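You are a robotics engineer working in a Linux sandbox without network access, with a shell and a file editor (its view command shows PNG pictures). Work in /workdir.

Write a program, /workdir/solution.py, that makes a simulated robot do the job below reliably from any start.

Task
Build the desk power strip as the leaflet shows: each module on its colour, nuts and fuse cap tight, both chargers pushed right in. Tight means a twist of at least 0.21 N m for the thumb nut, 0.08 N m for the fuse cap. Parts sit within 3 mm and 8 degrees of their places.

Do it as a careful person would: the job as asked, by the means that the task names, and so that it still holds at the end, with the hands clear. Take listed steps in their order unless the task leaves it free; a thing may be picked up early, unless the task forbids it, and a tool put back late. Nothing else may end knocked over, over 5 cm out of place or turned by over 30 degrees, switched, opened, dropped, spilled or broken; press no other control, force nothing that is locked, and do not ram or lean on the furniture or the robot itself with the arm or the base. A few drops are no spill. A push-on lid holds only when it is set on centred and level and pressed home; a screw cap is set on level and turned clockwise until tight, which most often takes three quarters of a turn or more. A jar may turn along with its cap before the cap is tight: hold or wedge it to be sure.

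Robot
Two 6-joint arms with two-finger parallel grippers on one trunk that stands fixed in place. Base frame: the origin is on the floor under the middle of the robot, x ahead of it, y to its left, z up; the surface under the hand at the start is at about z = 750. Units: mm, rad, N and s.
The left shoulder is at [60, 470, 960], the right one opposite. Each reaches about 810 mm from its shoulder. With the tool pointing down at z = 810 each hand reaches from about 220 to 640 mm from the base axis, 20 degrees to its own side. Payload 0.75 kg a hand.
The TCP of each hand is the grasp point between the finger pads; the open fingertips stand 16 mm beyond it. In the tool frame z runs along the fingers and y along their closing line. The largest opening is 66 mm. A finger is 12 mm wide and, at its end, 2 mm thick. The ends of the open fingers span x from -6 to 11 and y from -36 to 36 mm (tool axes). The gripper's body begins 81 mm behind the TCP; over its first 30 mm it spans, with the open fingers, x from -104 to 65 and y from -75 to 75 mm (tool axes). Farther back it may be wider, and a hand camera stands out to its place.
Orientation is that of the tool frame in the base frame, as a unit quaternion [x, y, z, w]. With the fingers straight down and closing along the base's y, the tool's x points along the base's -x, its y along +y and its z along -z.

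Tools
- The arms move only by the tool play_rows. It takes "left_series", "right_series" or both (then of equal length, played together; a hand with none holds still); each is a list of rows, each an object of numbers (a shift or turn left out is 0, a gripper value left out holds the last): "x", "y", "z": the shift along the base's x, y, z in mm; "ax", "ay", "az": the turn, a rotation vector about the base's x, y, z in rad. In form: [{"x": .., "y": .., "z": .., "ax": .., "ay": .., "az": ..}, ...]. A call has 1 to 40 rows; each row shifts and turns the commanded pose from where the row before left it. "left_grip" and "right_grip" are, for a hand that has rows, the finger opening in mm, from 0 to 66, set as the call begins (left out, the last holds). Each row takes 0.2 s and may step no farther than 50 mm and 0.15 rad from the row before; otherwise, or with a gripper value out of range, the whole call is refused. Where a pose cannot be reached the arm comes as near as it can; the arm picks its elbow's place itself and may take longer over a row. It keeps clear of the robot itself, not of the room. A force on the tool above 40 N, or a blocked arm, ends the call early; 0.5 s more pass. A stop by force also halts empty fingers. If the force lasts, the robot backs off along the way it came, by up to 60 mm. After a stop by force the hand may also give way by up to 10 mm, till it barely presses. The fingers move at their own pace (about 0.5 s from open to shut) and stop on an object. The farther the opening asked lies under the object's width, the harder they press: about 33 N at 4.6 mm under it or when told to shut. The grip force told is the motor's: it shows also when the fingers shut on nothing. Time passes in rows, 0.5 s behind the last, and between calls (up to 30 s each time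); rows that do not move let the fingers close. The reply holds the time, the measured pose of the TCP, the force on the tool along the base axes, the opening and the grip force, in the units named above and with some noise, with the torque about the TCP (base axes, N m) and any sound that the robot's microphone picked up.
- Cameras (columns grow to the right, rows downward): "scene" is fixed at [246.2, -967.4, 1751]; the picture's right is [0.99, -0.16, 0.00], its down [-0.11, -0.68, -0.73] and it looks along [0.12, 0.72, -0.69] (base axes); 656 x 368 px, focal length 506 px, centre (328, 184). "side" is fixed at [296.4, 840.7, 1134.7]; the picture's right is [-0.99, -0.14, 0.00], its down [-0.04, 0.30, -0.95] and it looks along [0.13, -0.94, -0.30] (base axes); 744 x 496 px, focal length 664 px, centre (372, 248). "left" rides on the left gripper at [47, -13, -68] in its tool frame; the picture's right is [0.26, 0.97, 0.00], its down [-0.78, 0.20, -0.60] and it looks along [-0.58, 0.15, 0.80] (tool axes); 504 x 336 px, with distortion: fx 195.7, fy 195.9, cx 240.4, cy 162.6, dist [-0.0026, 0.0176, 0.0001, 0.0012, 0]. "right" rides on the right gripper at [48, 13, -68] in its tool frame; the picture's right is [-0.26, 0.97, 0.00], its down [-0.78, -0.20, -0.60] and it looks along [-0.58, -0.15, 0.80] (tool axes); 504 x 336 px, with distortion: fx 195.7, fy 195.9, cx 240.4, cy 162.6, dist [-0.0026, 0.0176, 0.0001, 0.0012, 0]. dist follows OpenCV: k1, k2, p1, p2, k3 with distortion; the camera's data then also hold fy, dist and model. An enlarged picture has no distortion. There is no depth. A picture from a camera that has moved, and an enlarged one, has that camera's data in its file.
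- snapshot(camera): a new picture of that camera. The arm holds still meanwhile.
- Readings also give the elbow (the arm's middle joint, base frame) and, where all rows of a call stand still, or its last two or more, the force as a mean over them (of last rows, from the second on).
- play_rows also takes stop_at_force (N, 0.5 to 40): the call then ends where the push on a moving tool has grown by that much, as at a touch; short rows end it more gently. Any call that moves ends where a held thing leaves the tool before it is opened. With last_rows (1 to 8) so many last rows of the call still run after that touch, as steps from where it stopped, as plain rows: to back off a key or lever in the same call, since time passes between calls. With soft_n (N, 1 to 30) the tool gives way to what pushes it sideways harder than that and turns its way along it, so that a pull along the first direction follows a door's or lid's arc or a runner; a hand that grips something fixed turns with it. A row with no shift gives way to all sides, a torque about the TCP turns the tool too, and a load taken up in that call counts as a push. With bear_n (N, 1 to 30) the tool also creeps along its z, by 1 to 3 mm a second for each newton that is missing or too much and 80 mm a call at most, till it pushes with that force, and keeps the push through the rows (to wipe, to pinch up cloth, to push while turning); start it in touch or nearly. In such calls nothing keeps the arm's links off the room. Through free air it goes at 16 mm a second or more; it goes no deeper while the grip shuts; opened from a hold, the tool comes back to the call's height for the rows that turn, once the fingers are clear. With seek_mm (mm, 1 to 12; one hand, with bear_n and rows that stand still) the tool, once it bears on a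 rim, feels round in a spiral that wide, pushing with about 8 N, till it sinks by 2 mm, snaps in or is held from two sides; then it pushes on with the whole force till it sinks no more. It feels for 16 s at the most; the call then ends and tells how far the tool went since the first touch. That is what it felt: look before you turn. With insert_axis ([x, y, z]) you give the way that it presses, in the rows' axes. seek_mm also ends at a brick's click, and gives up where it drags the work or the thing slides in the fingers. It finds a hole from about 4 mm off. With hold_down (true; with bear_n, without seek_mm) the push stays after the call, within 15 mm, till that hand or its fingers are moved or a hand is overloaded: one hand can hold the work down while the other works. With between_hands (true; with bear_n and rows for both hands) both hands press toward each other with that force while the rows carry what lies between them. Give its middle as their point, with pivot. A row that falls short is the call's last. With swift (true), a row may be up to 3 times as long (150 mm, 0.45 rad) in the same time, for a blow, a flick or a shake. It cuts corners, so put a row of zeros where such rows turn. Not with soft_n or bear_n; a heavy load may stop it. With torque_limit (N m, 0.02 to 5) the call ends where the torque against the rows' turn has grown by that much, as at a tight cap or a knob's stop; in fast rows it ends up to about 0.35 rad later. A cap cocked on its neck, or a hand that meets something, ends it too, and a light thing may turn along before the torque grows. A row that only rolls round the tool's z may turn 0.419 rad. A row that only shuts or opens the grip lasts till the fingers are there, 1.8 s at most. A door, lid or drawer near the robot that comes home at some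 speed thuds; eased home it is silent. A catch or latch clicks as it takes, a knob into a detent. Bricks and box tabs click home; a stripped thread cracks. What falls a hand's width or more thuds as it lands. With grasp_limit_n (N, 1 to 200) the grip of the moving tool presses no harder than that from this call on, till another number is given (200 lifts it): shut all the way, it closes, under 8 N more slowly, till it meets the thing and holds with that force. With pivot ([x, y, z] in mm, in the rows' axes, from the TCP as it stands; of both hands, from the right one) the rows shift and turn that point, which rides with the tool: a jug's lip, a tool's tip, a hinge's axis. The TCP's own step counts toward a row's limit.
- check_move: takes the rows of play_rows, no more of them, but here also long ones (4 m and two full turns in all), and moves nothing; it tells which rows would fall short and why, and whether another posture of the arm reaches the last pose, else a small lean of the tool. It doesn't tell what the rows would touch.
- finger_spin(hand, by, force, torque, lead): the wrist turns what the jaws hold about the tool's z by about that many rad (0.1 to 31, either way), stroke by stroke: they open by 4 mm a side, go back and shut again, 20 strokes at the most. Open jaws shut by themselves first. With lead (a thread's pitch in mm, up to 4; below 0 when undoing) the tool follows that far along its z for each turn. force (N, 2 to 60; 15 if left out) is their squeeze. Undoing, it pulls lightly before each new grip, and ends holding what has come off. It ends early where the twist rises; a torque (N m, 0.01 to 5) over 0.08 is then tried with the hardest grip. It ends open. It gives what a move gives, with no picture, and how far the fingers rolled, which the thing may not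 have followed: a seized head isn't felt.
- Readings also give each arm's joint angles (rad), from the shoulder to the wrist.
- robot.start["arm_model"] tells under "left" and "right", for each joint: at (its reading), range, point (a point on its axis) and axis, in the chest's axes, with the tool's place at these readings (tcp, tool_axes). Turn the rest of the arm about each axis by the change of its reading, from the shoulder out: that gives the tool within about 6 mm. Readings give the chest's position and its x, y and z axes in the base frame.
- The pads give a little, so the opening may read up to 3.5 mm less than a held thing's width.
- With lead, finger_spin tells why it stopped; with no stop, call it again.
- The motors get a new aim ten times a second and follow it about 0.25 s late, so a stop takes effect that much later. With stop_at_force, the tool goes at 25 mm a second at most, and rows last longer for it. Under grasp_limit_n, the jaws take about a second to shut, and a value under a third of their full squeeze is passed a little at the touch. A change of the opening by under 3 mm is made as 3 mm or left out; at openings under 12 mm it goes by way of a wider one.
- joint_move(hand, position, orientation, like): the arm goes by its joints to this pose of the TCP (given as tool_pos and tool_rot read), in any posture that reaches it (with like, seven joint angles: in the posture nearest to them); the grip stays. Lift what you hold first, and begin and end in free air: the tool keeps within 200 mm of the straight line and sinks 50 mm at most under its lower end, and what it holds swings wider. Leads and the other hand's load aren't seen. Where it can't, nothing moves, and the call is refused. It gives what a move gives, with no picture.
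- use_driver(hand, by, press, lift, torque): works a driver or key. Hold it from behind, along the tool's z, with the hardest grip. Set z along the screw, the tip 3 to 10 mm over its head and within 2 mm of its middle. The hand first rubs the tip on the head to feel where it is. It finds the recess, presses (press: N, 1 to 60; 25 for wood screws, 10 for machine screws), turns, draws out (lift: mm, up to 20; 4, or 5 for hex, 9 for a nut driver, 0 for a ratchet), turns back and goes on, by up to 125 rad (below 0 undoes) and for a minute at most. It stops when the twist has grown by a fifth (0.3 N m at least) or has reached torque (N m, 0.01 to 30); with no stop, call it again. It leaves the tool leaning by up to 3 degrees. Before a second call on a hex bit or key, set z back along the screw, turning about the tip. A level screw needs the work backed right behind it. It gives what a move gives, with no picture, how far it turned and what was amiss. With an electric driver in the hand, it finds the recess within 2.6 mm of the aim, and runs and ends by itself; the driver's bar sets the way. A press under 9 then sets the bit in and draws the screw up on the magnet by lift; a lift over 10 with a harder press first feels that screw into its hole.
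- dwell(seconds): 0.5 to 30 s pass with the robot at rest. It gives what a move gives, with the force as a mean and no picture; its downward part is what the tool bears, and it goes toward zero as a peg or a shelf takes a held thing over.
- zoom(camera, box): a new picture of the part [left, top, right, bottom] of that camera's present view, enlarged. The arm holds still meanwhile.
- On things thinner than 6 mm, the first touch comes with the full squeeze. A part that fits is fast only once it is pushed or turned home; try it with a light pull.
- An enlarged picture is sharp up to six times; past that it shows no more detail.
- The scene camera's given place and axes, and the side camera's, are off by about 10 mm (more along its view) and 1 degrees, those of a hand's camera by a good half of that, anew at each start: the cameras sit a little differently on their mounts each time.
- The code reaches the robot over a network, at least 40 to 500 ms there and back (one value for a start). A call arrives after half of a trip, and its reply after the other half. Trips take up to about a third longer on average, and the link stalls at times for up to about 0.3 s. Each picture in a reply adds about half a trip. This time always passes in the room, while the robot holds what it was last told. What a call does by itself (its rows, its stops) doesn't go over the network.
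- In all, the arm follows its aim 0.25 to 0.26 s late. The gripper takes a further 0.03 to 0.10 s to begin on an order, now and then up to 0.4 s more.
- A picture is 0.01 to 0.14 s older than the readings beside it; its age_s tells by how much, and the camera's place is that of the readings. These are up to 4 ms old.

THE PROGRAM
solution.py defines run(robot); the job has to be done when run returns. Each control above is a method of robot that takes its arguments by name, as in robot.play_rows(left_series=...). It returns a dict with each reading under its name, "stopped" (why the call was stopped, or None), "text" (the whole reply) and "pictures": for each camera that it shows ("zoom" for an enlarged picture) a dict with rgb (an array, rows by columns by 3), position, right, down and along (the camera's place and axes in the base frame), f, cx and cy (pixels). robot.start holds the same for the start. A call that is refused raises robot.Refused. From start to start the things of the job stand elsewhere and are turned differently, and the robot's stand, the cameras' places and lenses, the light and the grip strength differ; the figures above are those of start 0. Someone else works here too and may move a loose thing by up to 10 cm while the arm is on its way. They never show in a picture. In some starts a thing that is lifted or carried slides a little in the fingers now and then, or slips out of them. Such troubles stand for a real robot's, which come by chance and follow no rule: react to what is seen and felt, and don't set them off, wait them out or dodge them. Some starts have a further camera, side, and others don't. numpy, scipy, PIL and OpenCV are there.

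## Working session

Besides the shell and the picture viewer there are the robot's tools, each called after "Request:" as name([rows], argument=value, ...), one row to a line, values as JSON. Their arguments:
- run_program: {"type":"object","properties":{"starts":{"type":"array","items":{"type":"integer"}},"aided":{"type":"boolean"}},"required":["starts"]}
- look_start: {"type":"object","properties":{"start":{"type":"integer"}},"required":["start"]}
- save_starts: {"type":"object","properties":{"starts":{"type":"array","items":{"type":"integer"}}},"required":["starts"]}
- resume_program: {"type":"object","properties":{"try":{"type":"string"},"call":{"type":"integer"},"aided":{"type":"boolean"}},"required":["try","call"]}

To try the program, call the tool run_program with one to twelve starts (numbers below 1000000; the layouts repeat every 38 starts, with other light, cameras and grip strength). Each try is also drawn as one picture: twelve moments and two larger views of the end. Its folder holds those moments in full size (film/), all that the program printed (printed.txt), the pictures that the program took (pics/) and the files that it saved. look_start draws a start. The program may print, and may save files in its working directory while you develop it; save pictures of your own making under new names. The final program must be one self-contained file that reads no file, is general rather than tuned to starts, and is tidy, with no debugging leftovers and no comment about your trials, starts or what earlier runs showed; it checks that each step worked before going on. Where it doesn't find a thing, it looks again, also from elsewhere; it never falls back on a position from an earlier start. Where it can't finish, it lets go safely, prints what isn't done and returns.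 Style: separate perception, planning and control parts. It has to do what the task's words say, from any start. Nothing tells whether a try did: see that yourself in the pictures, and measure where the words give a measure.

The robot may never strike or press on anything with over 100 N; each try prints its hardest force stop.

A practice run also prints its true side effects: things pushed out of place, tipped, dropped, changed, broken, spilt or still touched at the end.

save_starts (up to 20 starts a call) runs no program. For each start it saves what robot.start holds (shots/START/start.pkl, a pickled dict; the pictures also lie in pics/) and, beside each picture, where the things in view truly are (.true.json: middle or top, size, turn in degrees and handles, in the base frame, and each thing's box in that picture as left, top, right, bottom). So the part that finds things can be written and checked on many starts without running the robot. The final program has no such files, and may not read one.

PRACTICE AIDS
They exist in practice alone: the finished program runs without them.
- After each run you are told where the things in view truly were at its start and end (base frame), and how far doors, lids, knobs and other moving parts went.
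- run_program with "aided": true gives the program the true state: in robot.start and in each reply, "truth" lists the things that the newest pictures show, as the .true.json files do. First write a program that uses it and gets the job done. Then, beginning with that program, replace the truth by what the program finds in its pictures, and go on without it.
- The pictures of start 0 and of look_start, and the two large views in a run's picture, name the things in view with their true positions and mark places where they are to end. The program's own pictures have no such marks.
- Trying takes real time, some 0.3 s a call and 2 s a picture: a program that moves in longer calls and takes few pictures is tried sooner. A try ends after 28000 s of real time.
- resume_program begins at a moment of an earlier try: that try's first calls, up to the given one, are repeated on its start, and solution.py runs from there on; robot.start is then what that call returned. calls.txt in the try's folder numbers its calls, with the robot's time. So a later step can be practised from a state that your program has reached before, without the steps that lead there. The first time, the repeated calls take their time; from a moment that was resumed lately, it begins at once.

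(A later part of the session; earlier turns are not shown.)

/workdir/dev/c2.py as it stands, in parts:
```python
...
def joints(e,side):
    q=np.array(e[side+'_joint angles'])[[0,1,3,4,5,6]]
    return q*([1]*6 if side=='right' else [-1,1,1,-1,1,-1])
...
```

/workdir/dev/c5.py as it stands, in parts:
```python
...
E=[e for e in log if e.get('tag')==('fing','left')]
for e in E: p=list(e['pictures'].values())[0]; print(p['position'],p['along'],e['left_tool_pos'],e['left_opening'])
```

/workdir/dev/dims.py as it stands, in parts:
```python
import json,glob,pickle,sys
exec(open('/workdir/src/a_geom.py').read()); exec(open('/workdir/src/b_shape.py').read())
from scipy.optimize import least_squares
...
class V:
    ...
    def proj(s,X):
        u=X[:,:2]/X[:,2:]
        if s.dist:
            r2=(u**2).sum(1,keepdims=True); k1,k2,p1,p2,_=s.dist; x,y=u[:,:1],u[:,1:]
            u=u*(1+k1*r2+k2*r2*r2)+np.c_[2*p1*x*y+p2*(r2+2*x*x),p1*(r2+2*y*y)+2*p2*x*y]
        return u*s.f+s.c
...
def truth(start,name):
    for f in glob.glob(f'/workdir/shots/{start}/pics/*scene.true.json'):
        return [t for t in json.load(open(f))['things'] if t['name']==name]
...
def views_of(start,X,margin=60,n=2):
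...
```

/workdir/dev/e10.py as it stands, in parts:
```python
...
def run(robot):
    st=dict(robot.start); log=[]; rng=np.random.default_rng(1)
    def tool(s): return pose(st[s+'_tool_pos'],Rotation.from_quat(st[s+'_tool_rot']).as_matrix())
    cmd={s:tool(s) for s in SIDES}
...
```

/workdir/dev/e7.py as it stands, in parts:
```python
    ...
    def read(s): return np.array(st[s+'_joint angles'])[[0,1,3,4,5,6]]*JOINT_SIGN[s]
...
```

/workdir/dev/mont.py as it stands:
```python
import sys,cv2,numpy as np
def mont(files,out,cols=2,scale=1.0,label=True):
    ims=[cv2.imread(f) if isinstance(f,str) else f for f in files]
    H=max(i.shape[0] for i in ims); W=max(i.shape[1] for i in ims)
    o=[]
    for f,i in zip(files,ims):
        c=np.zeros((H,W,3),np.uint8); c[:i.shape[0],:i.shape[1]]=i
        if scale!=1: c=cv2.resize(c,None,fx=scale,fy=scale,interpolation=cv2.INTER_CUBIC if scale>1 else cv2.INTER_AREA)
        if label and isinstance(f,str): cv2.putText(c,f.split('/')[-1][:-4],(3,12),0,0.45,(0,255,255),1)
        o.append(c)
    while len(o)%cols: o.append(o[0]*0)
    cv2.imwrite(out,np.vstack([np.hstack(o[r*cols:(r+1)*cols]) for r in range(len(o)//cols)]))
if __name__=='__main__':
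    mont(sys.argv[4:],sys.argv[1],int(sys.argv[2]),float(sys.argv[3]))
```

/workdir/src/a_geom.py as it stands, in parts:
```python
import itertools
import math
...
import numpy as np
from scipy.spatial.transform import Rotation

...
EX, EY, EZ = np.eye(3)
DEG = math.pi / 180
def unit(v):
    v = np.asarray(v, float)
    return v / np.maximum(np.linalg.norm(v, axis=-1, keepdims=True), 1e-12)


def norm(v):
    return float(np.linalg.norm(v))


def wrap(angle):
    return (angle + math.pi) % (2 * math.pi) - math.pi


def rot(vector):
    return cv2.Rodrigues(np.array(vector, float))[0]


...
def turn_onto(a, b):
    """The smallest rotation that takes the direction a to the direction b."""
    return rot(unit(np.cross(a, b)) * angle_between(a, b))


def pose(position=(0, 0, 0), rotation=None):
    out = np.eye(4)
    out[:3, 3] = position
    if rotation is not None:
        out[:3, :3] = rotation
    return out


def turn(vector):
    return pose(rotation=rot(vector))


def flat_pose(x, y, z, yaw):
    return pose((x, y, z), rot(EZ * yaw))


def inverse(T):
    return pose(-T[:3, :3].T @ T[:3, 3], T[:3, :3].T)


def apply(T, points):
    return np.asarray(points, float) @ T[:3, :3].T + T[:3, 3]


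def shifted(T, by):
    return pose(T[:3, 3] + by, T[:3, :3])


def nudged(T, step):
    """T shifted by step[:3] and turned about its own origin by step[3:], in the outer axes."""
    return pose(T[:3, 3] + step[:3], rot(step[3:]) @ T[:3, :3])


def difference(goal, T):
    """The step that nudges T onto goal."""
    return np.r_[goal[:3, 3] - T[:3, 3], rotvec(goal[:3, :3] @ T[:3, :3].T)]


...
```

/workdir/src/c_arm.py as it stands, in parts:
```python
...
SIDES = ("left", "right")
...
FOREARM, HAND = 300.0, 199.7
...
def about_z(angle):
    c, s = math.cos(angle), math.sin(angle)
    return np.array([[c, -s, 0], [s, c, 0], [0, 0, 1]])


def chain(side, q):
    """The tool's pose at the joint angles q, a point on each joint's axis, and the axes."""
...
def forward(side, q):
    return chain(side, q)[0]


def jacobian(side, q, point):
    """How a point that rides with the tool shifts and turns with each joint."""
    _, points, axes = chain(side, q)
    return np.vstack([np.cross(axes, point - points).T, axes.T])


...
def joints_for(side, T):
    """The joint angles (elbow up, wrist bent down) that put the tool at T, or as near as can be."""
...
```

```bash
cd /workdir; cp src/b_shape.py dev/old_shape.py; sed -i "s#/workdir/src/b_shape.py#/workdir/dev/old_shape.py#" dev/dims.py
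sed -i 's/^from scipy.spatial.transform import Rotation/from scipy.spatial import ConvexHull\nfrom scipy.spatial.transform import Rotation/' src/a_geom.py
cat > src/b_shape.py <<'E'


# ======================================================================================
# Shapes: the convex solids that a thing is made of, and the edges that a camera sees.
# ======================================================================================

class Shape:
    """Solids (as planes and as points on their skin) and edges (as weighted points)."""

    def __init__(self, spacing=1.5, grain=4.0):
        self.spacing, self.grain = spacing, grain
        self.rows = np.zeros((0, 14))
        self.outlines = []
        self.planes, self.firsts = np.zeros((0, 4)), []
        self.skin, self.normals = np.zeros((0, 3)), np.zeros((0, 3))
        self.centre, self.radius = np.zeros(3), 0.0

    def solid(self, corners):
        """The convex hull of the corners."""
        hull = ConvexHull(corners)
        _, distinct = np.unique(hull.equations.round(5) + 0.0, axis=0, return_index=True)
        self.firsts.append(len(self.planes))
        self.planes = np.vstack([self.planes, hull.equations[distinct]])
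        points, normals = [], []
        for triangle, plane in zip(hull.points[hull.simplices], hull.equations):
            count = math.ceil(np.linalg.norm(triangle - triangle[[1, 2, 0]], axis=1).max() / self.grain)
            i, j = np.triu_indices(count + 1)
            points.append(np.c_[i, j - i, count - j] @ triangle / count)
            normals.append(np.tile(plane[:3], (len(i), 1)))
        points, normals = np.vstack(points), np.vstack(normals)
        _, kept = np.unique(np.floor(points / self.grain), axis=0, return_index=True)
        self.skin = np.vstack([self.skin, points[kept], hull.points[hull.vertices]])
        self.normals = np.vstack([self.normals, normals[kept], np.zeros((len(hull.vertices), 3))])
        self.centre = (self.skin.min(0) + self.skin.max(0)) / 2
        self.radius = np.linalg.norm(self.skin - self.centre, axis=1).max()

    def box(self, centre, size, rounding=0.0):
        signs = np.array(list(itertools.product((-1, 1), repeat=3)))
        half = np.array(size, float) / 2
        self.solid(np.vstack([centre + signs * (half - rounding * (1 - axis)) for axis in np.eye(3)]))

    def prism(self, x, y, radius, low, high):
        a = np.arange(16) * math.pi / 8
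        rim = np.c_[x + radius * np.cos(a), y + radius * np.sin(a)]
        self.solid(np.vstack([np.c_[rim, np.full(16, z)] for z in (low, high)]))

    def _add_edge(self, points, tangents, weight, rounding=0.0, faces=(0, 0, 0, 0, 0, 0)):
        rows = np.zeros((len(points), 14))
        rows[:, :3], rows[:, 3:6], rows[:, 8:] = points, tangents, faces
        rows[:, 6], rows[:, 7] = weight, rounding
        if weight:
            self.rows = np.vstack([self.rows, rows])

    def line(self, a, b, weight=1.0, rounding=0.0, faces=(0, 0, 0, 0, 0, 0)):
        a, b = np.array(a, float), np.array(b, float)
        count = max(2, int(norm(b - a) / self.spacing))
        share = (np.arange(count) + 1.0) / (count + 1)
        self._add_edge(a + share[:, None] * (b - a), unit(b - a), weight, rounding, faces)

    def rectangle(self, centre, size, weight=1.0):
        """A rectangle; one of its three sizes is zero."""
        u, v = [row for row in np.diag(size) / 2 if row.any()]
        corners = [centre + i * u + j * v for i, j in ((-1, -1), (1, -1), (1, 1), (-1, 1))]
        for k in range(4):
            self.line(corners[k - 1], corners[k], weight)

    def ring(self, centre, radius, weight=1.0):
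        count = max(16, int(2 * math.pi * radius / self.spacing))
        a = np.arange(count) * 2 * math.pi / count
        cos, sin = np.cos(a), np.sin(a)
        self._add_edge(centre + radius * np.c_[cos, sin, 0 * a], np.c_[-sin, cos, 0 * a], weight)

    def frame(self, centre, size, rounding=0.0, top=1.0, sides=1.0, bottom=1.0):
        """The twelve edges of a box, weighted by where they lie."""
        half = np.array(size, float) / 2 - rounding
        for axis, s, t in itertools.product(range(3), (-1, 1), (-1, 1)):
            along = np.eye(3)[axis]
            n1, n2 = s * np.eye(3)[axis - 1], t * np.eye(3)[axis - 2]
            middle = centre + (n1 + n2) * half
            weight = sides if axis == 2 else top if (n1 + n2)[2] > 0 else bottom
            self.line(middle - along * half, middle + along * half, weight, rounding, np.r_[n1, n2])

    def block(self, centre, size, rounding=0.0, **weights):
        self.box(centre, size, rounding)
        self.frame(centre, size, rounding, **weights)

    def tube(self, x, y, radius, low, high, top=1.0, sides=1.0, bottom=1.0):
        """An upright cylinder with its two rims and its outline."""
        self.prism(x, y, radius, low, high)
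        self.ring((x, y, high), radius, top)
        self.ring((x, y, low), radius, bottom)
        self.outlines.append((x, y, radius, low, high, sides))

    def edges(self, eye):
        """Points, tangents and weights of the edges as they appear from eye (shape's frame)."""
        rows = self.rows
        points, tangents, weights = rows[:, :3].copy(), rows[:, 3:6], rows[:, 6].copy()
        soft = rows[:, 7] > 0
        if soft.any():
            sight, n1, n2 = eye - points[soft], rows[soft, 8:11], rows[soft, 11:14]
            outline = ((sight * n1).sum(1) > 0) != ((sight * n2).sum(1) > 0)
            out = unit(cross(tangents[soft], sight))
            out *= np.sign((out * (n1 + n2)).sum(1))[:, None]
            points[soft] += np.where(outline[:, None], out, unit(n1 + n2)) * rows[soft, 7:8]
            weights[soft] *= np.where(outline, 1.0, 0.3 / (1 + rows[soft, 7]))
        for x, y, radius, low, high, weight in self.outlines:
            away = eye[:2] - (x, y)
            spread = math.acos(min(1.0, radius / max(norm(away), 1e-6)))
            count = max(2, int((high - low) / self.spacing))
            z = low + (high - low) * (np.arange(count) + 1.0) / (count + 1)
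            for a in math.atan2(away[1], away[0]) + np.array([-spread, spread]):
                line = np.c_[0 * z + x + radius * math.cos(a), 0 * z + y + radius * math.sin(a), z]
                points = np.vstack([points, line])
                tangents = np.vstack([tangents, np.tile(EZ, (count, 1))])
                weights = np.r_[weights, np.full(count, weight if spread > 0.2 else 0.0)]
        return points, tangents, weights

    def distance(self, points):
        """How far each point is at least from the solids; below zero inside of one."""
        heights = points @ self.planes[:, :3].T + self.planes[:, 3]
        return np.maximum.reduceat(heights, self.firsts, axis=1).min(1)

    def hides(self, points, eye, grow):
        """Which of the points are hidden from eye by the solids, each grown by so much."""
        hidden = np.zeros(len(points), bool)
        rays = eye - points
        share = np.clip(((self.centre - points) * rays).sum(1) / (rays * rays).sum(1), 0, 1)
        near = np.linalg.norm(points + share[:, None] * rays - self.centre, axis=1) < self.radius + grow + 1
        if near.any():
            height = points[near] @ self.planes[:, :3].T + (self.planes[:, 3] - grow)
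            rise = rays[near] @ self.planes[:, :3].T
            crossing = -height / np.where(np.abs(rise) < 1e-9, 1e-9, rise)
            enter = np.maximum.reduceat(np.where(rise <= -1e-9, crossing, 0), self.firsts, axis=1)
            leave = np.minimum.reduceat(np.where(rise > -1e-9, crossing, 1), self.firsts, axis=1)
            hidden[near] = (np.maximum(enter, 0) < np.minimum(leave, 1)).any(1)
        return hidden
E
python3 - <<'E'
s=open('/workdir/src/a_geom.py').read()
s=s.replace('''def wrap(angle):''','''def cross(a, b):
    return a[..., [1, 2, 0]] * b[..., [2, 0, 1]] - a[..., [2, 0, 1]] * b[..., [1, 2, 0]]


def wrap(angle):''').replace("rot(unit(np.cross(a, b))","rot(unit(np.cross(a, b))")
open('/workdir/src/a_geom.py','w').write(s)
E
cd dev; python3 - <<'E'
from dims import *
ims=[]
for st,names in((0,['phone charger','fuse cap','fuse','thumb nut','fuse module','socket module']),(18,['phone charger','fuse cap','fuse','socket module'])):
  for n in names:
    t=truth(st,n)[0]
    for v in views_of(st,t['centre'],n=1):
        u=v.proj(apply(inverse(v.T),[t['centre']]))[0]; s=v.f/norm(v.T[:3,3]-t['centre'])*(40 if n!='fuse' else 25)
        im=cv2.getRectSubPix(v.bgr,(int(2*s),int(2*s)),tuple(u)); ims.append((255*(cv2.resize(im,(250,250),interpolation=cv2.INTER_CUBIC)/255.)**0.7).astype(np.uint8))
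mont(ims[:24],'m.png',6)
E
```

```text
(no output)
```

View /workdir/dev/m.png

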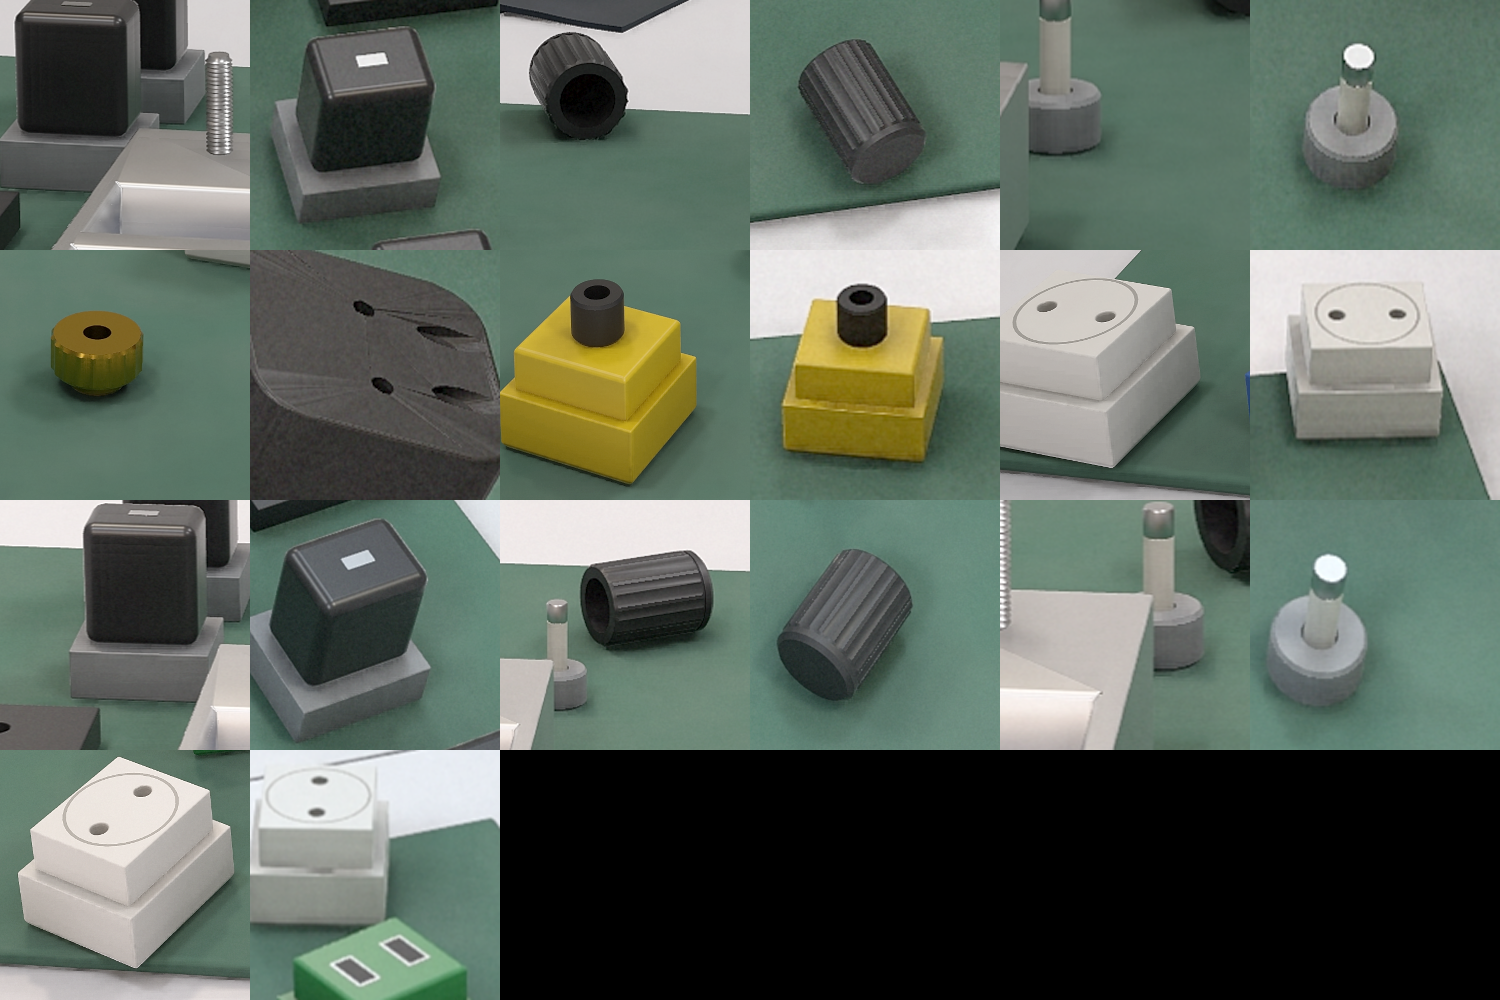

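```bash
cd /workdir; cat > src/d_kit.py <<'E'


# ======================================================================================
# The kit and the robot as shapes. A part's frame has its origin under its middle.
# ======================================================================================

TABLE_Z, BOARD_Z = 750.0, 756.0
BOARD_SIZE = np.array([800.0, 340.0])
POCKETS = {"fuse module": [-140.0], "switch module": [-84.0], "socket module": [-28.0, 28.0],
           "charging module": [84.0], "network module": [140.0]}
POCKET_XS = sorted(x for xs in POCKETS.values() for x in xs)
POCKET_FLOOR, HOUSING_TOP, STUD_X, STUD_TOP = 14.2, 34.0, 195.0, 64.0
MODULE_TOP, NECK_TOP, COVER_THICKNESS = 34.0, 48.0, 12.0
PIN_Y, PIN_LENGTH = 9.5, 14.0
ON_BOARD = {"housing": (0, 35, 0), "cover": (0, 130, 0), "fuse": (270, 10, 0)}
CHARGER_STANDS = ((270, 95), (345, 95))


def board_shape():
    shape = Shape(6.0, 60.0)
    shape.box((0, 0, -3), (*BOARD_SIZE, 6))
    shape.frame((0, 0, -3), (*BOARD_SIZE, 6), 1.0, top=2.0, sides=0, bottom=0.6)
    return shape


def stands_shape():
    shape = Shape(2.5)
    for x, y in CHARGER_STANDS:
        shape.block((x, y, 8), (36, 44, 16), bottom=0.5)
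    shape.tube(*ON_BOARD["fuse"][:2], 9.7, 0, 10, bottom=0.5)
    return shape


def ladder(shape, opening, low, high):
    """The bars of a frame with six openings."""
    middle, height = (low + high) / 2, high - low
    for sign in (-1, 1):
        shape.box((0, sign * (29 + opening[1] / 2) / 2, middle), (430, 29 - opening[1] / 2, height))
    ends = [-215] + [x + sign * opening[0] / 2 for x in POCKET_XS for sign in (-1, 1)] + [215]
    for a, b in zip(ends[::2], ends[1::2]):
        shape.box(((a + b) / 2, 0, middle), (b - a, 58, height))


def housing_shape():
    shape = Shape(3.0, 8.0)
    ladder(shape, (43.4, 46), 2.5, HOUSING_TOP)
    shape.box((0, 0, POCKET_FLOOR / 2 + 1.25), (430, 58, POCKET_FLOOR - 2.5))
    shape.frame((0, 0, HOUSING_TOP / 2 + 1.25), (430, 58, HOUSING_TOP - 2.5), sides=0.3, bottom=0.3)
    for x in POCKET_XS:
        shape.rectangle(np.array((x, 0, POCKET_FLOOR + 0.1)), (24, 24, 0), 2.0)
        shape.rectangle(np.array((x, 0, POCKET_FLOOR + 0.1)), (43.3, 45.9, 0), 0.2)
        shape.rectangle(np.array((x, 0, HOUSING_TOP)), (45, 48.3, 0), 0.3)
        shape.rectangle(np.array((x, -29.2, 18)), (26.3, 0, 9), 1.5)
    for x in (-STUD_X, STUD_X):
        shape.tube(x, 0, 4, HOUSING_TOP, STUD_TOP - 1, top=0, bottom=0.3)
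        shape.ring((x, 0, STUD_TOP), 3, 0.5)
    return shape


def cover_shape():
    shape = Shape(3.0, 8.0)
    ladder(shape, (37.1, 41.2), 0, COVER_THICKNESS)
    shape.frame((0, 0, COVER_THICKNESS / 2), (430, 58, COVER_THICKNESS), sides=0.6, bottom=0.4)
    for x in POCKET_XS:
        shape.rectangle(np.array((x, 0, COVER_THICKNESS)), (37.1, 41.2, 0))
    for x in (-STUD_X, STUD_X):
        shape.ring((x, 0, COVER_THICKNESS), 5, 1.5)
    return shape


def module_shape(kind):
    shape = Shape()
    shape.box((0, 0, 9.8), (42, 45, 19.6))
    shape.frame((0, 0, 10.8), (42, 45, 17.6), 0.5, bottom=0.5)
    shape.block((0, 0, 25), (35, 38, 18), 1.2, bottom=0)
    face = np.array((0, 0, MODULE_TOP + 0.1))
    if kind == "fuse module":
        shape.tube(0, 0, 8, MODULE_TOP, NECK_TOP - 0.6, top=0)
        shape.ring((0, 0, NECK_TOP), 7.4, 0.5)
        shape.ring((0, 0, NECK_TOP), 3.9)
    if kind == "switch module":
        shape.rectangle(face, (18, 28, 0))
        shape.block(face + 1.4 * EZ, (14, 24, 3), 0.5, sides=0, bottom=0)
    if kind == "socket module":
        shape.ring(face, 16.3, 0.3)
    for sign in (-1, 1):
        if kind == "socket module":
            shape.ring(face + sign * PIN_Y * EY, 2.4, 2.0)
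        if kind == "charging module":
            shape.rectangle(face + sign * 9 * EY, (13.3, 6, 0))
        if kind == "network module":
            shape.rectangle(face + sign * 9.4 * EY, (14.7, 11.9, 0))
    return shape


def nut_shape():
    shape = Shape(1.2)
    shape.tube(0, 0, 14, 6, 16.3, top=0, bottom=0.5)
    shape.tube(0, 0, 8.5, 0, 6, top=0, bottom=0.5)
    shape.ring((0, 0, 17), 13.3)
    shape.ring((0, 0, 17), 4.15, 1.5)
    shape.ring((0, 0, 0), 4.15)
    return shape


def fuse_shape():
    shape = Shape(0.8, 2.0)
    shape.tube(0, 0, 3.15, 0, 32, top=1.5, bottom=1.5)
    for z in (6, 26):
        shape.ring((0, 0, z), 3.15, 0.5)
    return shape


def cap_shape():
    shape = Shape(1.2)
    shape.tube(0, 0, 13, 0, 33, top=0.5)
    shape.prism(0, 0, 11.2, 33, 36)
    shape.ring((0, 0, 36), 11.2)
    shape.ring((0, 0, 0), 8.6)
    return shape


def charger_shape():
    shape = Shape(1.2)
    shape.block((0, 0, PIN_LENGTH + 20), (26, 36, 40), 4.0)
    shape.rectangle(np.array((0, 0, PIN_LENGTH + 40.1)), (4.2, 9.2, 0), 2.0)
    for y in (-PIN_Y, PIN_Y):
        shape.tube(0, y, 2, 1, PIN_LENGTH, top=0, bottom=0.5)
    return shape


def finger_shape(sign):
    """The finger on this side of the tool's y, as it stands when the jaws are shut."""
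    slices = [[(x, sign * y, z) for x in xs for y in ys] for z, xs, ys in (
        (16, (-2, 8.7), (0, 1.3)), (-27, (-24, 19.5), (4.3, 25)), (-36, (-28.5, 28), (5.2, 27.5)),
        (-46, (-32, 29.5), (6, 28)), (-56, (-27, 24), (7, 28)), (-81, (-26, 19), (7, 28)))]
    shape = Shape()
    shape.solid(np.vstack(slices[:2]))
    shape.grain = 9.0
    shape.solid(np.vstack(slices[1:5]))
    shape.solid(np.vstack(slices[4:]))
    return shape


def palm_shape(side):
    """The gripper's rail, body, camera and bracket, in the tool's frame."""
    shape = Shape(grain=14.0)
    shape.box((2.5, 0, -96), (66, 150, 30))
    shape.box((0, 0, -165), (66, 80, 110))
    shape.box((55, -13 if side == "left" else 13, -80), (24, 24, 24))
    shape.solid([(x, y, z) for y in (-25, 25) for x, z in ((-104, -112), (-90, -84), (-30, -115),
                                                         (-30, -145), (-62, -145))])
    return shape


def link_shape(length):
    shape = Shape(grain=25.0)
    shape.box((0, 0, length / 2), (64, 76, length + 60), 10.0)
    return shape


SHAPES = {"board": board_shape(), "stands": stands_shape(), "housing": housing_shape(),
          "cover": cover_shape(), "nut": nut_shape(), "fuse": fuse_shape(), "cap": cap_shape(),
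          "charger": charger_shape(), **{kind: module_shape(kind) for kind in POCKETS}}
FINGERS = {sign: finger_shape(sign) for sign in (-1, 1)}
PALMS = {side: palm_shape(side) for side in SIDES}
LINK = link_shape(FOREARM)


def gripper_bodies(side, tool, opening):
    """The two fingers and the palm, each as a shape with its pose."""
    fingers = [(FINGERS[sign], shifted(tool, tool[:3, 1] * sign * opening / 2)) for sign in (-1, 1)]
    return fingers + [(PALMS[side], tool)]


def link_bodies(side, q):
    """The forearm and the upper arm."""
    _, points, axes = chain(side, q)
    bodies = []
    for a, b, across in ((points[2], points[3], axes[4]), (points[1], points[2], axes[1])):
        along = unit(b - a)
        bodies.append((LINK, pose(a, np.c_[cross(across, along), across, along])))
    return bodies


def arm_bodies(side, q, opening):
    return gripper_bodies(side, forward(side, q), opening) + link_bodies(side, q)
E
cat > src/e_vision.py <<'E'


# ======================================================================================
# Perception: pictures, and poses fitted to the edges in them.
# ======================================================================================

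class View:
    """A picture, the camera's pose, and the bodies of the robot that stand in the way."""

    def __init__(self, picture, camera):
        self.camera = camera
        self.rgb = picture["rgb"]
        self.size = np.array(self.rgb.shape[1::-1])
        axes = np.c_[picture["right"], picture["down"], picture["along"]]
        self.read = pose(picture["position"], Rotation.from_matrix(axes).as_matrix())
        self.pose = self.read
        self.focal = np.array([picture["f"], picture.get("fy", picture["f"])])
        self.centre = np.array([picture["cx"], picture["cy"]]) - 0.5
        self.dist = picture.get("dist")
        self.joints, self.openings = {}, {}
        self.robot = []

    @property
    def eye(self):
        return self.pose[:3, 3]

    @functools.cached_property
    def smooth(self):
        return cv2.GaussianBlur(self.rgb.astype(np.float32), (0, 0), 0.7)

    @functools.lru_cache(maxsize=12)
    def field(self, blur):
        """Where edges are and which way they run: the gradient's doubled angle, blurred."""
        gx, gy = cv2.Sobel(self.smooth, -1, 1, 0) / 8, cv2.Sobel(self.smooth, -1, 0, 1) / 8
        xx, yy, xy = (gx * gx).sum(2), (gy * gy).sum(2), (gx * gy).sum(2)
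        return cv2.GaussianBlur(np.dstack([xx - yy, 2 * xy]) / (xx + yy + 25)[..., None], (0, 0), blur)

    def project(self, points):
        """Pixels of points; what lies behind the camera lands far outside the picture."""
        local = (points - self.eye) @ self.pose[:3, :3]
        depth = local[..., 2:]
        flat = np.where(depth > 5, np.clip(local[..., :2] / np.maximum(depth, 5), -9, 9), 9)
        if self.dist is not None:
            k1, k2, p1, p2, k3 = self.dist
            x, y = flat[..., :1], flat[..., 1:]
            r2 = np.minimum(x * x + y * y, 4)
            skew = np.concatenate([2 * p1 * x * y + p2 * (r2 + 2 * x * x),
                                   p1 * (r2 + 2 * y * y) + 2 * p2 * x * y], -1)
            flat = flat * (1 + r2 * (k1 + r2 * (k2 + r2 * k3))) + skew
        return flat * self.focal + self.centre

    def inside(self, pixels, border=2):
        return ((pixels >= border) & (pixels <= self.size - 1 - border)).all(-1)

    def look_up(self, image, pixels):
        """The image's values at the pixels, zero outside of it."""
        index = np.clip(np.rint(pixels).astype(int), 0, self.size - 1)
        values = image[index[..., 1], index[..., 0]]
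        return values * self.inside(pixels, 0).reshape(values.shape[:pixels.ndim - 1] + (1,) * (image.ndim - 2))

    def scale(self, point):
        """Pixels a millimetre at this point."""
        return self.focal[0] / max(20.0, (point - self.eye) @ self.pose[:3, 2])

    def shows(self, points, others=(), margin=1.5):
        """Which points are in the picture, with neither the robot nor the other bodies before them."""
        shown = self.inside(self.project(points))
        for bodies, grow in ((self.robot, margin), (others, -0.1)):
            for shape, T in bodies:
                if shown.any():
                    back = inverse(T)
                    shown[shown] = ~shape.hides(apply(back, points[shown]), apply(back, self.eye), grow)
        return shown


def visible_edges(view, shape, T, others=(), margin=1.5, most=400):
    """Places, tangents and weights of the shape's edge points that the view shows."""
    eye = apply(inverse(T), view.eye)
    points, tangents, weights = shape.edges(eye)
    kept = np.flatnonzero((weights > 0) & view.inside(view.project(apply(T, points))))
    kept = kept[::1 + len(kept) // (2 * most)]
    kept = kept[~shape.hides(points[kept], eye, -0.15)]
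    kept = kept[view.shows(apply(T, points[kept]), others, margin)]
    return apply(T, points[kept]), tangents[kept] @ T[:3, :3].T, weights[kept]


class Match:
    """For each visible edge point of a shape, the nearest edges in the picture, across it."""

    def __init__(self, view, shape, T, reach, others=(), margin=1.5):
        """reach is how far to search, in pixels."""
        self.view = view
        self.points, tangents, self.weights = visible_edges(view, shape, T, others, margin)
        self.count = len(self.points)
        self.across = unit(cross(self.points - view.eye, tangents))
        if self.count:
            self._measure(tangents, reach)

    def _measure(self, tangents, reach):
        view = self.view
        pixels = view.project(self.points)
        along = unit(view.project(self.points + 0.1 * tangents) - pixels)
        normal = np.c_[-along[:, 1], along[:, 0]]
        gain = ((view.project(self.points + 0.1 * self.across) - pixels) * normal).sum(1) / 0.1
        self.across *= np.sign(gain)[:, None]
        self.gain = np.maximum(np.abs(gain), 1e-3)
        step = 0.5 if reach < 8 else 1.0
        offsets = np.arange(-reach - 2 * step, reach + 2.1 * step, step)
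        profile = 0
        for slide in (-1.5, 0, 1.5):
            at = ((pixels + slide * along)[:, None] + offsets[:, None] * normal[:, None]).astype(np.float32)
            profile += cv2.remap(view.smooth, at[..., 0], at[..., 1], cv2.INTER_LINEAR,
                                 borderMode=cv2.BORDER_REPLICATE) / 3
        slope = np.linalg.norm(profile[:, 2:] - profile[:, :-2], axis=2) / (2 * step)
        before, here, after = slope[:, :-2], slope[:, 1:-1], slope[:, 2:]
        peaks = np.where((here >= before) & (here > after), here, 0)
        best = np.argsort(-peaks, axis=1)[:, :4]
        shift = 0.5 * step * (before - after) / np.minimum(before - 2 * here + after, -1e-6)
        self.offsets = np.take_along_axis(offsets[2:-2] + np.clip(shift, -step, step), best, 1)
        self.strengths = np.clip((np.take_along_axis(peaks, best, 1) - 1.5) / 8, 0, 1) ** 0.5

    def rates(self, centre):
        """Pixels that each point moves across its edge as the shape shifts and turns about centre."""
        return np.c_[self.across, cross(self.points - centre, self.across)] * self.gain[:, None]

    def weigh(self, moved, width):
        """The offsets left to the likeliest edges once the points have moved, and the trust in them."""
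        left = self.offsets - moved[:, None]
        trust = self.strengths / (1 + (left / (width + 0.12 * self.gain[:, None])) ** 2) ** 2
        rows, best = np.arange(self.count), trust.argmax(1)
        return left[rows, best], trust[rows, best]

    def precision(self):
        """Each point's weight as a measurement; the points of one picture err together."""
        return self.weights / (0.35 ** 2 + (0.12 * self.gain) ** 2) * min(1.0, 40 / self.weights.sum())


def solve(terms, information, offset, widths):
    """The step of the unknowns that best fits the matches, given their prior.

    A term is a match and how far its points move with each unknown. Returns the step, its
    information, and the share of the edges that then lie on edges in the pictures.
    """
    step = np.zeros(len(offset))
    for width in widths:
        total, pull, found, count = information.copy(), -information @ (offset + step), 0.0, 1e-9
        for match, rates in terms:
            left, trust = match.weigh(rates @ step, width)
            weighted = rates.T * (trust * match.precision())
            total += weighted @ rates
            pull += weighted @ left
            share = min(1.0, 60 / match.weights.sum())
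            found += share * match.weights @ match.weigh(rates @ step, 1.2)[1]
            count += share * match.weights.sum()
        step += np.linalg.solve(total, pull)
    return step, total, found / count


Fit = collections.namedtuple("Fit", "pose support spread count")
JITTER = 1.2e-3


def fit_pose(shape, T, views, sigma, reach, others=(), centre=None, axes=None, margin=1.5, start=None):
    """Fits a shape's pose to the views.

    The prior is T with the standard deviations sigma (shift, turn; in the given axes) about
    centre, a point of the shape. The search begins at start and reaches so many millimetres.
    The result's spread is the covariance of that shift and turn in the base's axes.
    """
    pivot = pose(shape.centre if centre is None else centre)
    prior = T @ pivot
    now = prior if start is None else start @ pivot
    frame = np.kron(np.eye(2), np.eye(3) if axes is None else axes)
    information = np.diag(np.r_[np.zeros(6), np.full(2 * len(views), JITTER ** -2)])
    information[:6, :6] = frame @ np.diag(np.array(sigma, float) ** -2) @ frame.T
    for share in (1.0, 0.6, 0.3, 0.0):
        terms, widest = [], 0
        for k, view in enumerate(views):
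            pixels = min(24.0, 2.5 + share * reach * view.scale(now[:3, 3]))
            match = Match(view, shape, now @ inverse(pivot), pixels, others, margin)
            if match.count > 3:
                rates = np.zeros((match.count, len(information)))
                rates[:, :6] = match.rates(now[:3, 3])
                rates[:, 6 + 2 * k:8 + 2 * k] = match.rates(view.eye)[:, 3:] @ view.pose[:3, :2]
                terms.append((match, rates))
                widest = max(widest, pixels)
        offset = np.r_[difference(now, prior), np.zeros(2 * len(views))]
        step, total, support = solve(terms, information, offset, np.geomspace(max(widest, 1), 0.9 + share, 6))
        now = nudged(now, step[:6])
    count = sum(match.count for match, _ in terms)
    return Fit(now @ inverse(pivot), support, np.linalg.inv(total)[:6, :6], count)
E
sed -i 's/^import itertools/import collections\nimport functools\nimport itertools/' src/a_geom.py
cat > dev/lib.py <<'E'
import glob,json,pickle,os,sys,time
for _f in sorted(glob.glob('/workdir/src/[a-y]_*.py')): exec(compile(open(_f).read(),_f,'exec'))
from mont import mont
np.set_printoptions(suppress=True,linewidth=200,precision=2)
def load_picture(f):
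    j=json.load(open(f[:-4]+'.json')); j['rgb']=cv2.imread(f)[...,::-1].copy(); return j
def things(i):
    th=[]
    for f in sorted(glob.glob(f'/workdir/shots/{i%38}/pics/*.true.json')):
        for t in json.load(open(f))['things']:
            if 'tilt' in t and all(t['centre']!=u['centre'] for u in th): th.append(t)
    return th
def overlay(view,bodies,z=2,robot=False,gamma=0.7,others=True):
    im=cv2.resize((255*(view.rgb[...,::-1]/255.)**gamma).astype(np.uint8),None,fx=z,fy=z,interpolation=cv2.INTER_CUBIC)
    def dots(P,c):
        for p in (view.project(P)+0.5)*z-0.5:
            if abs(p).max()<5000: cv2.circle(im,tuple(np.round(p*4).astype(int)),3,c,-1,cv2.LINE_AA,2)
    for k,(sh,T) in enumerate(bodies):
        dots(visible_edges(view,sh,T,[b for j,b in enumerate(bodies) if j!=k and others])[0],(255,0,255))
    if robot:
        for sh,T in view.robot: dots(apply(T,sh.skin[np.abs(sh.normals).sum(1)==0]),(0,255,255))
    return im
E
cd dev; time python3 -c "
from lib import *
print({k:(len(s.rows),len(s.skin),len(s.planes)) for k,s in SHAPES.items()},len(FINGERS[1].skin),len(PALMS['left'].skin),len(LINK.skin))"
```

```text
{'board': (756, 176, 6), 'stands': (344, 834, 30), 'housing': (1796, 2900, 96), 'cover': (996, 1080, 54), 'nut': (228, 272, 36), 'fuse': (96, 244, 18), 'cap': (239, 428, 36), 'charger': (308, 530, 62), 'fuse module': (475, 856, 50), 'switch module': (502, 840, 58), 'socket module': (496, 760, 32), 'charging module': (444, 760, 32), 'network module': (460, 760, 32)} 467 508 224
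real	0m0.434s
user	0m0.526s
sys	0m0.044s
```

```bash
cd /workdir; python3 - <<'E'
s=open('src/b_shape.py').read()
s=s.replace('''        self.centre = (self.skin.min(0) + self.skin.max(0)) / 2
        self.radius = np.linalg.norm(self.skin - self.centre, axis=1).max()
''','''        self._bound()

    def _bound(self):
        self.centre = (self.skin.min(0) + self.skin.max(0)) / 2
        self.radius = np.linalg.norm(self.skin - self.centre, axis=1).max()

    def join(self, other, at):
        """Takes in another shape, shifted to this place."""
        self.rows = np.vstack([self.rows, other.rows + np.r_[at, np.zeros(11)]])
        self.outlines += [(x + at[0], y + at[1], radius, low + at[2], high + at[2], weight)
                          for x, y, radius, low, high, weight in other.outlines]
        self.firsts += [len(self.planes) + first for first in other.firsts]
        self.planes = np.vstack([self.planes, other.planes - np.outer(other.planes[:, :3] @ at, (0, 0, 0, 1))])
        self.skin, self.normals = np.vstack([self.skin, other.skin + at]), np.vstack([self.normals, other.normals])
        self._bound()
''')
open('src/b_shape.py','w').write(s)
s=open('src/d_kit.py').read()
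s=s.replace('''def stands_shape():
    shape = Shape(2.5)
''','''def stands_shape():
    shape = Shape(3.0)
''').replace('''SHAPES = {"board"''','''def kit_shape():
    """The board with its stands, and with the housing and the cover where the kit has them."""
    shape = board_shape()
    shape.join(SHAPES["stands"], np.zeros(3))
    for kind in ("housing", "cover"):
        shape.join(SHAPES[kind], np.array(ON_BOARD[kind], float))
    return shape


SHAPES = {"board"''').replace("FINGERS = {",'SHAPES["kit"] = kit_shape()\nFINGERS = {')
open('src/d_kit.py','w').write(s)
E
cat > src/f_rig.py <<'E'


# ======================================================================================
# Perception: what the readings of the arms and the cameras are off by.
# ======================================================================================

def tool_reading(reply, side):
    return pose(reply[side + "_tool_pos"], Rotation.from_quat(reply[side + "_tool_rot"]).as_matrix())


class Rig:
    """The errors of each arm's joint zeros and camera mount, and of the fixed cameras' poses."""

    BLOCKS = {"left": slice(0, 12), "right": slice(12, 24), "scene": slice(24, 30), "side": slice(30, 36)}
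    ARM_SIGMA = np.r_[np.array([0.5, 0.5, 0.5, 2.0, 2.0, 3.5]) * DEG, 5, 5, 5, np.full(3, 0.5 * DEG)]
    FIXED_SIGMA = np.r_[15, 15, 25, np.full(3, 1.2 * DEG)]
    SIGMA = np.r_[ARM_SIGMA, ARM_SIGMA, FIXED_SIGMA, FIXED_SIGMA]
    PLANAR = np.eye(6)[:, [0, 1, 5]]

    def __init__(self, start):
        self.errors = np.zeros(len(self.SIGMA))
        self.mounts = {side: inverse(tool_reading(start, side)) @ View(start["pictures"][side], side).read
                       for side in SIDES}

    def zeros(self, side):
        return self.errors[self.BLOCKS[side]][:6]

    def mount(self, side):
        """The hand camera's true pose in the tool's frame."""
        return self.mounts[side] @ nudged(np.eye(4), self.errors[self.BLOCKS[side]][6:])

    def view(self, picture, camera, readings):
        view = View(picture, camera)
        for side in SIDES:
            tool = view.read @ inverse(self.mounts[side]) if side == camera else tool_reading(readings, side)
            view.joints[side] = joints_for(side, tool)
            view.openings[side] = readings[side + "_opening"]
        self.place(view)
        return view

    def tool(self, view, side):
        """Where a hand was when the picture was taken."""
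        return forward(side, view.joints[side] + self.zeros(side))

    def place(self, view):
        """Gives a view its true pose and the robot's bodies, as far as they are known by now."""
        if view.camera in SIDES:
            view.pose = self.tool(view, view.camera) @ self.mount(view.camera)
        else:
            view.pose = view.read @ nudged(np.eye(4), self.errors[self.BLOCKS[view.camera]])
        view.robot = []
        for side in SIDES:
            bodies = arm_bodies(side, view.joints[side] + self.zeros(side), view.openings[side])
            view.robot += bodies[:2] if side == view.camera else bodies

    def _rates(self, view):
        """How the camera shifts and turns about its eye with each of the errors."""
        rates = np.zeros((6, len(self.errors)))
        block = np.kron(np.eye(2), view.pose[:3, :3])
        if view.camera in SIDES:
            q = view.joints[view.camera] + self.zeros(view.camera)
            block = np.c_[jacobian(view.camera, q, view.eye), block]
        rates[:, self.BLOCKS[view.camera]] = block
        return rates

    def agree_with(self, locks, board):
        """Sets the errors so that the views, each locked onto the kit by itself, agree on the board."""
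        size = len(self.errors)
        prior = np.diag(np.r_[self.SIGMA, 100, 100, 0.3] ** -2.0)
        for width in (100, 30, 10, 5, 3, 3):
            total, pull = prior.copy(), -prior @ np.r_[self.errors, 0, 0, 0]
            for view, in_kit in locks:
                self.place(view)
                left = difference(board @ in_kit, view.pose)
                carried = np.eye(6)
                carried[:3, 5] = cross(EZ, view.eye - board[:3, 3])
                rates = np.c_[self._rates(view), -carried @ self.PLANAR]
                reach = norm(view.eye - board[:3, 3]) / 300
                weights = np.repeat([1.5 * reach ** 2, 0.005 * reach], 3) ** -2.0
                weights /= 1 + weights @ left ** 2 / width ** 2
                total += rates.T * weights @ rates
                pull += rates.T * weights @ left
            step = np.linalg.solve(total, pull)
            self.errors += step[:size]
            board = nudged(board, self.PLANAR @ step[size:])
        return board

    def adjust(self, views, parts, reach):
        """Fits the errors, and the places of parts that lie flat, to all edges in the views."""
        size = len(self.errors)
        sigma = np.r_[self.SIGMA, np.tile([20, 20, 0.05], len(parts)), np.full(2 * len(views), JITTER / 2)]
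        terms = []
        for k, view in enumerate(views):
            self.place(view)
            for n, part in enumerate(parts):
                others = [other.body for other in parts if other is not part and other.kind != "board"]
                match = Match(view, part.shape, part.pose, reach, others, 1.0 + reach / 3)
                if match.count > 10:
                    about_eye = match.rates(view.eye)
                    rates = np.zeros((match.count, len(sigma)))
                    rates[:, :size] = -about_eye @ self._rates(view)
                    rates[:, size + 3 * n:][:, :3] = match.rates(part.pose[:3, 3]) @ self.PLANAR
                    rates[:, size + 3 * len(parts) + 2 * k:][:, :2] = about_eye[:, 3:] @ view.pose[:3, :2]
                    terms.append((match, rates))
        offset = np.r_[self.errors, np.zeros(len(sigma) - size)]
        step, _, support = solve(terms, np.diag(sigma ** -2.0), offset, np.geomspace(reach, reach / 3, 4))
        self.errors += step[:size]
        for n, part in enumerate(parts):
            part.pose = nudged(part.pose, self.PLANAR @ step[size + 3 * n:][:3])
        for view in views:
            self.place(view)
        return support


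def greenness(rgb):
    """How much each pixel looks like the board."""
    r, g, b = np.moveaxis(np.log(cv2.blur(rgb, (3, 3)).astype(np.float32) + 8), -1, 0)
    return np.clip((np.minimum(g - r, 3 * (g - b)) - 0.12) / 0.15, 0, 1)


def rough_board(views):
    """The board's pose, within a few centimetres, from where the views show green on the table."""
    cell, xs, ys = 10.0, np.arange(-200, 1100, 10.0), np.arange(-900, 900, 10.0)
    grid = np.stack(np.meshgrid(xs, ys, [BOARD_Z], indexing="ij"), -1).reshape(-1, 3)
    votes = 0
    for view in views:
        green = view.look_up(greenness(view.rgb), view.project(grid))
        votes = votes + np.where(view.shows(grid, margin=8.0), green - 0.3, 0)
    votes = votes.reshape(len(xs), len(ys)).astype(np.float32)
    offsets = np.stack(np.meshgrid(*[np.arange(-45, 46) * cell] * 2, indexing="ij"), -1)
    found = []
    for yaw in np.arange(-120, -59, 2) * DEG:
        within = (np.abs(offsets @ about_z(yaw)[:2, :2]) < BOARD_SIZE / 2).all(-1).astype(np.float32)
        score = cv2.filter2D(votes, -1, within, borderType=cv2.BORDER_CONSTANT)
        i, j = np.unravel_index(score.argmax(), score.shape)
        found.append((score[i, j], xs[i], ys[j], yaw))
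    _, x, y, yaw = max(found)
    return flat_pose(x, y, BOARD_Z, yaw)


def lock_on_kit(view, board, spread):
    """The camera's pose in the board's frame if the view shows the kit, searched for within spread."""
    kit = SHAPES["kit"]
    points, tangents, weights = visible_edges(view, kit, board, margin=6.0, most=150)
    if len(points) < 30:
        return None
    along = unit(view.project(points + tangents) - view.project(points))
    expected = np.c_[along[:, 1] ** 2 - along[:, 0] ** 2, -2 * along[:, 0] * along[:, 1]] * weights[:, None]
    steps = np.linspace(-spread, spread, 19)
    turns = np.array(list(itertools.product(steps, steps, steps[::3]))) @ view.pose[:3, :3].T
    turned = (points - view.eye) @ Rotation.from_rotvec(turns).as_matrix().transpose(0, 2, 1) + view.eye
    field = view.field(round(max(1.5, 0.1 * spread * view.focal[0])))
    scores = (view.look_up(field, view.project(turned)) * expected).sum((1, 2))
    fits, distance = [], norm(points.mean(0) - view.eye)
    for _ in range(4):
        best = turns[scores.argmax()]
        scores[np.linalg.norm(turns - best, axis=1) < spread / 2.5] = -np.inf
        start = pose(view.eye) @ turn(best) @ pose(-view.eye) @ board
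        fits.append(fit_pose(kit, start, [view], np.repeat([25, 0.06], 3), 0.05 * distance,
                             centre=apply(inverse(start), view.eye), margin=6.0))
    fit = max(fits, key=lambda fit: fit.support)
    return inverse(fit.pose) @ view.pose if fit.support > 0.45 and fit.count > 100 else None
E
cat > dev/t2.py <<'E'
from lib import *
for i in map(int,sys.argv[1:]) if sys.argv[1:] else range(38):
    s=pickle.load(open(f'/workdir/shots/{i}/start.pkl','rb')); rig=Rig(s); t0=time.time()
    V=[rig.view(p,c,s) for c,p in s['pictures'].items()]
    B=rough_board(V); b=[t for t in things(i) if 'board' in t['name']][0]; TB=flat_pose(*b['centre'][:2],756,b['yaw']*DEG)
    e=difference(B,TB); o='%d rough %d %d %.0f |'%(i,e[0],e[1],e[5]/DEG); locks=[]
    for v in V:
        k=lock_on_kit(v,B,(9 if v.camera in SIDES else 4)*DEG)
        if k is not None: locks.append((v,k)); d=difference(TB@k,v.read); o+=' %s %d %.1f'%(v.camera,norm(d[:3]),norm(d[3:])/DEG)
        else: o+=' %s -'%v.camera
    B=rig.agree_with(locks,B); e=difference(B,TB); print(o,'| %d %d %.1f'%(e[0],e[1],e[5]/DEG),'%.1fs'%(time.time()-t0))
E
cd dev; export OMP_NUM_THREADS=1; python3 t2.py
```

```text
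0 rough 1 1 1 | scene 6 0.5 right 12 1.4 left - side 9 0.9 | 0 0 0.3 0.6s
1 rough -18 0 -1 | scene 35 2.0 right 17 3.8 left - side 3 1.0 | 13 -14 -0.4 0.6s
2 rough -4 -1 -3 | scene 15 0.9 right 12 5.4 left 103 14.9 side 14 0.7 | -4 -3 -0.2 0.6s
3 rough -5 10 -2 | scene 25 1.2 right 8 3.1 left - side 12 0.3 | 7 -5 -0.5 0.6s
4 rough -3 -17 1 | scene 14 1.2 right 5 1.6 left - side 19 0.4 | -3 -4 0.1 0.6s
5 rough 3 -1 0 | scene 10 0.8 right 11 2.5 left 11 9.0 side 12 1.1 | -6 -7 0.1 0.6s
6 rough 0 0 -1 | scene 26 1.7 right - left - side 12 0.4 | -6 -5 -0.3 0.5s
7 rough -6 12 -1 | scene 13 0.8 right 5 6.1 left 7 3.3 side 10 0.6 | 1 -6 -0.4 0.6s
8 rough -7 -8 0 | scene 17 0.5 right 10 5.1 left - side 5 0.6 | -10 0 -0.0 0.6s
9 rough -18 0 -1 | scene 10 1.1 right 18 3.1 left 10 3.2 side 12 0.5 | -14 5 0.1 0.6s
10 rough 5 20 0 | scene 10 1.5 right 28 5.0 left 15 3.7 side 5 1.1 | 5 13 1.3 0.7s
11 rough 5 6 -1 | scene 22 1.0 right 6 0.8 left - side 20 0.4 | 4 0 -0.2 0.5s
12 rough 2 -2 -1 | scene 18 0.3 right 16 5.1 left 9 3.3 side 7 0.4 | 4 4 -0.8 0.7s
13 rough 0 1 0 | scene 18 2.1 right 7 3.1 left - side 9 0.7 | -3 0 -0.2 0.5s
14 rough -29 -17 -1 | scene 9 0.9 right 14 4.9 left 8 4.1 side 10 0.6 | 3 2 -0.2 0.6s
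15 rough -12 -6 -1 | scene 18 0.4 right 5 1.7 left 7 1.2 side 17 1.1 | 1 2 -0.3 0.6s
16 rough 6 -12 -1 | scene 16 1.1 right 14 2.7 left - side 7 0.9 | -5 3 -0.6 0.6s
17 rough -3 6 -1 | scene 10 1.2 right 4 4.0 left 8 2.7 side 11 0.5 | 1 -5 -0.1 0.6s
18 rough -7 -1 0 | scene 13 0.9 right 10 1.2 left - side 8 0.8 | 5 0 0.2 0.6s
19 rough -3 56 0 | scene 39 2.9 right 60 4.2 left 8 1.5 side 13 0.7 | 0 37 -0.1 0.7s
20 rough 0 33 0 | scene 42 1.0 right 8 3.5 left - side 11 1.2 | -10 0 0.5 0.6s
21 rough -13 -22 0 | scene 7 0.5 right 4 3.1 left 12 1.9 side 10 0.7 | 3 2 0.1 0.7s
22 rough 7 9 -1 | scene 20 1.0 right 16 2.0 left 4 2.8 side 5 1.1 | 3 -2 0.6 0.6s
23 rough 16 6 2 | scene 13 1.8 right 6 7.2 left - side 11 0.4 | -7 9 0.6 0.5s
24 rough -5 0 -2 | scene 13 0.9 right 13 3.2 left 61 9.6 side 9 0.7 | 5 13 0.0 0.6s
25 rough -4 19 -1 | scene 23 1.5 right 6 3.2 left - side 5 0.6 | 1 -2 -0.2 0.5s
26 rough -6 -2 -1 | scene 21 0.7 right 6 3.5 left - side 12 0.8 | 2 6 0.6 0.6s
27 rough -8 7 1 | scene 20 0.4 right 7 2.7 left - side 5 0.1 | 3 1 0.2 0.6s
28 rough -11 -11 0 | scene 11 1.2 right 5 2.8 left - side 13 0.8 | -5 -5 -0.7 0.6s
29 rough 9 1 -1 | scene 14 0.7 right 11 7.4 left 13 3.6 side 12 0.9 | -4 2 -1.2 0.7s
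30 rough -3 -15 -1 | scene 32 1.6 right 11 4.9 left 5 3.0 side 3 1.0 | -5 6 -0.5 0.7s
31 rough -5 -7 -2 | scene 15 0.6 right 8 2.1 left - side 3 1.0 | 6 -5 0.0 0.6s
32 rough -2 -5 0 | scene 45 2.0 right 14 2.9 left 4 3.4 side 3 0.4 | 2 -2 -0.2 0.7s
33 rough -1 1 0 | scene 17 0.5 right 13 1.2 left 3 2.3 side 11 0.8 | -7 -1 -0.6 0.6s
34 rough -4 17 -2 | scene 25 1.5 right 9 1.0 left - side 8 0.3 | -8 0 -0.0 0.6s
35 rough -15 10 0 | scene 30 1.1 right 14 4.8 left 8 1.9 side 15 0.7 | -4 11 -0.1 0.7s
36 rough -5 0 0 | scene 22 1.0 right - left - side 13 0.5 | -7 10 0.5 0.5s
37 rough -4 11 -1 | scene 66 4.8 right 61 3.9 left 26 5.2 side 58 3.9 | -27 40 0.1 0.6s
```

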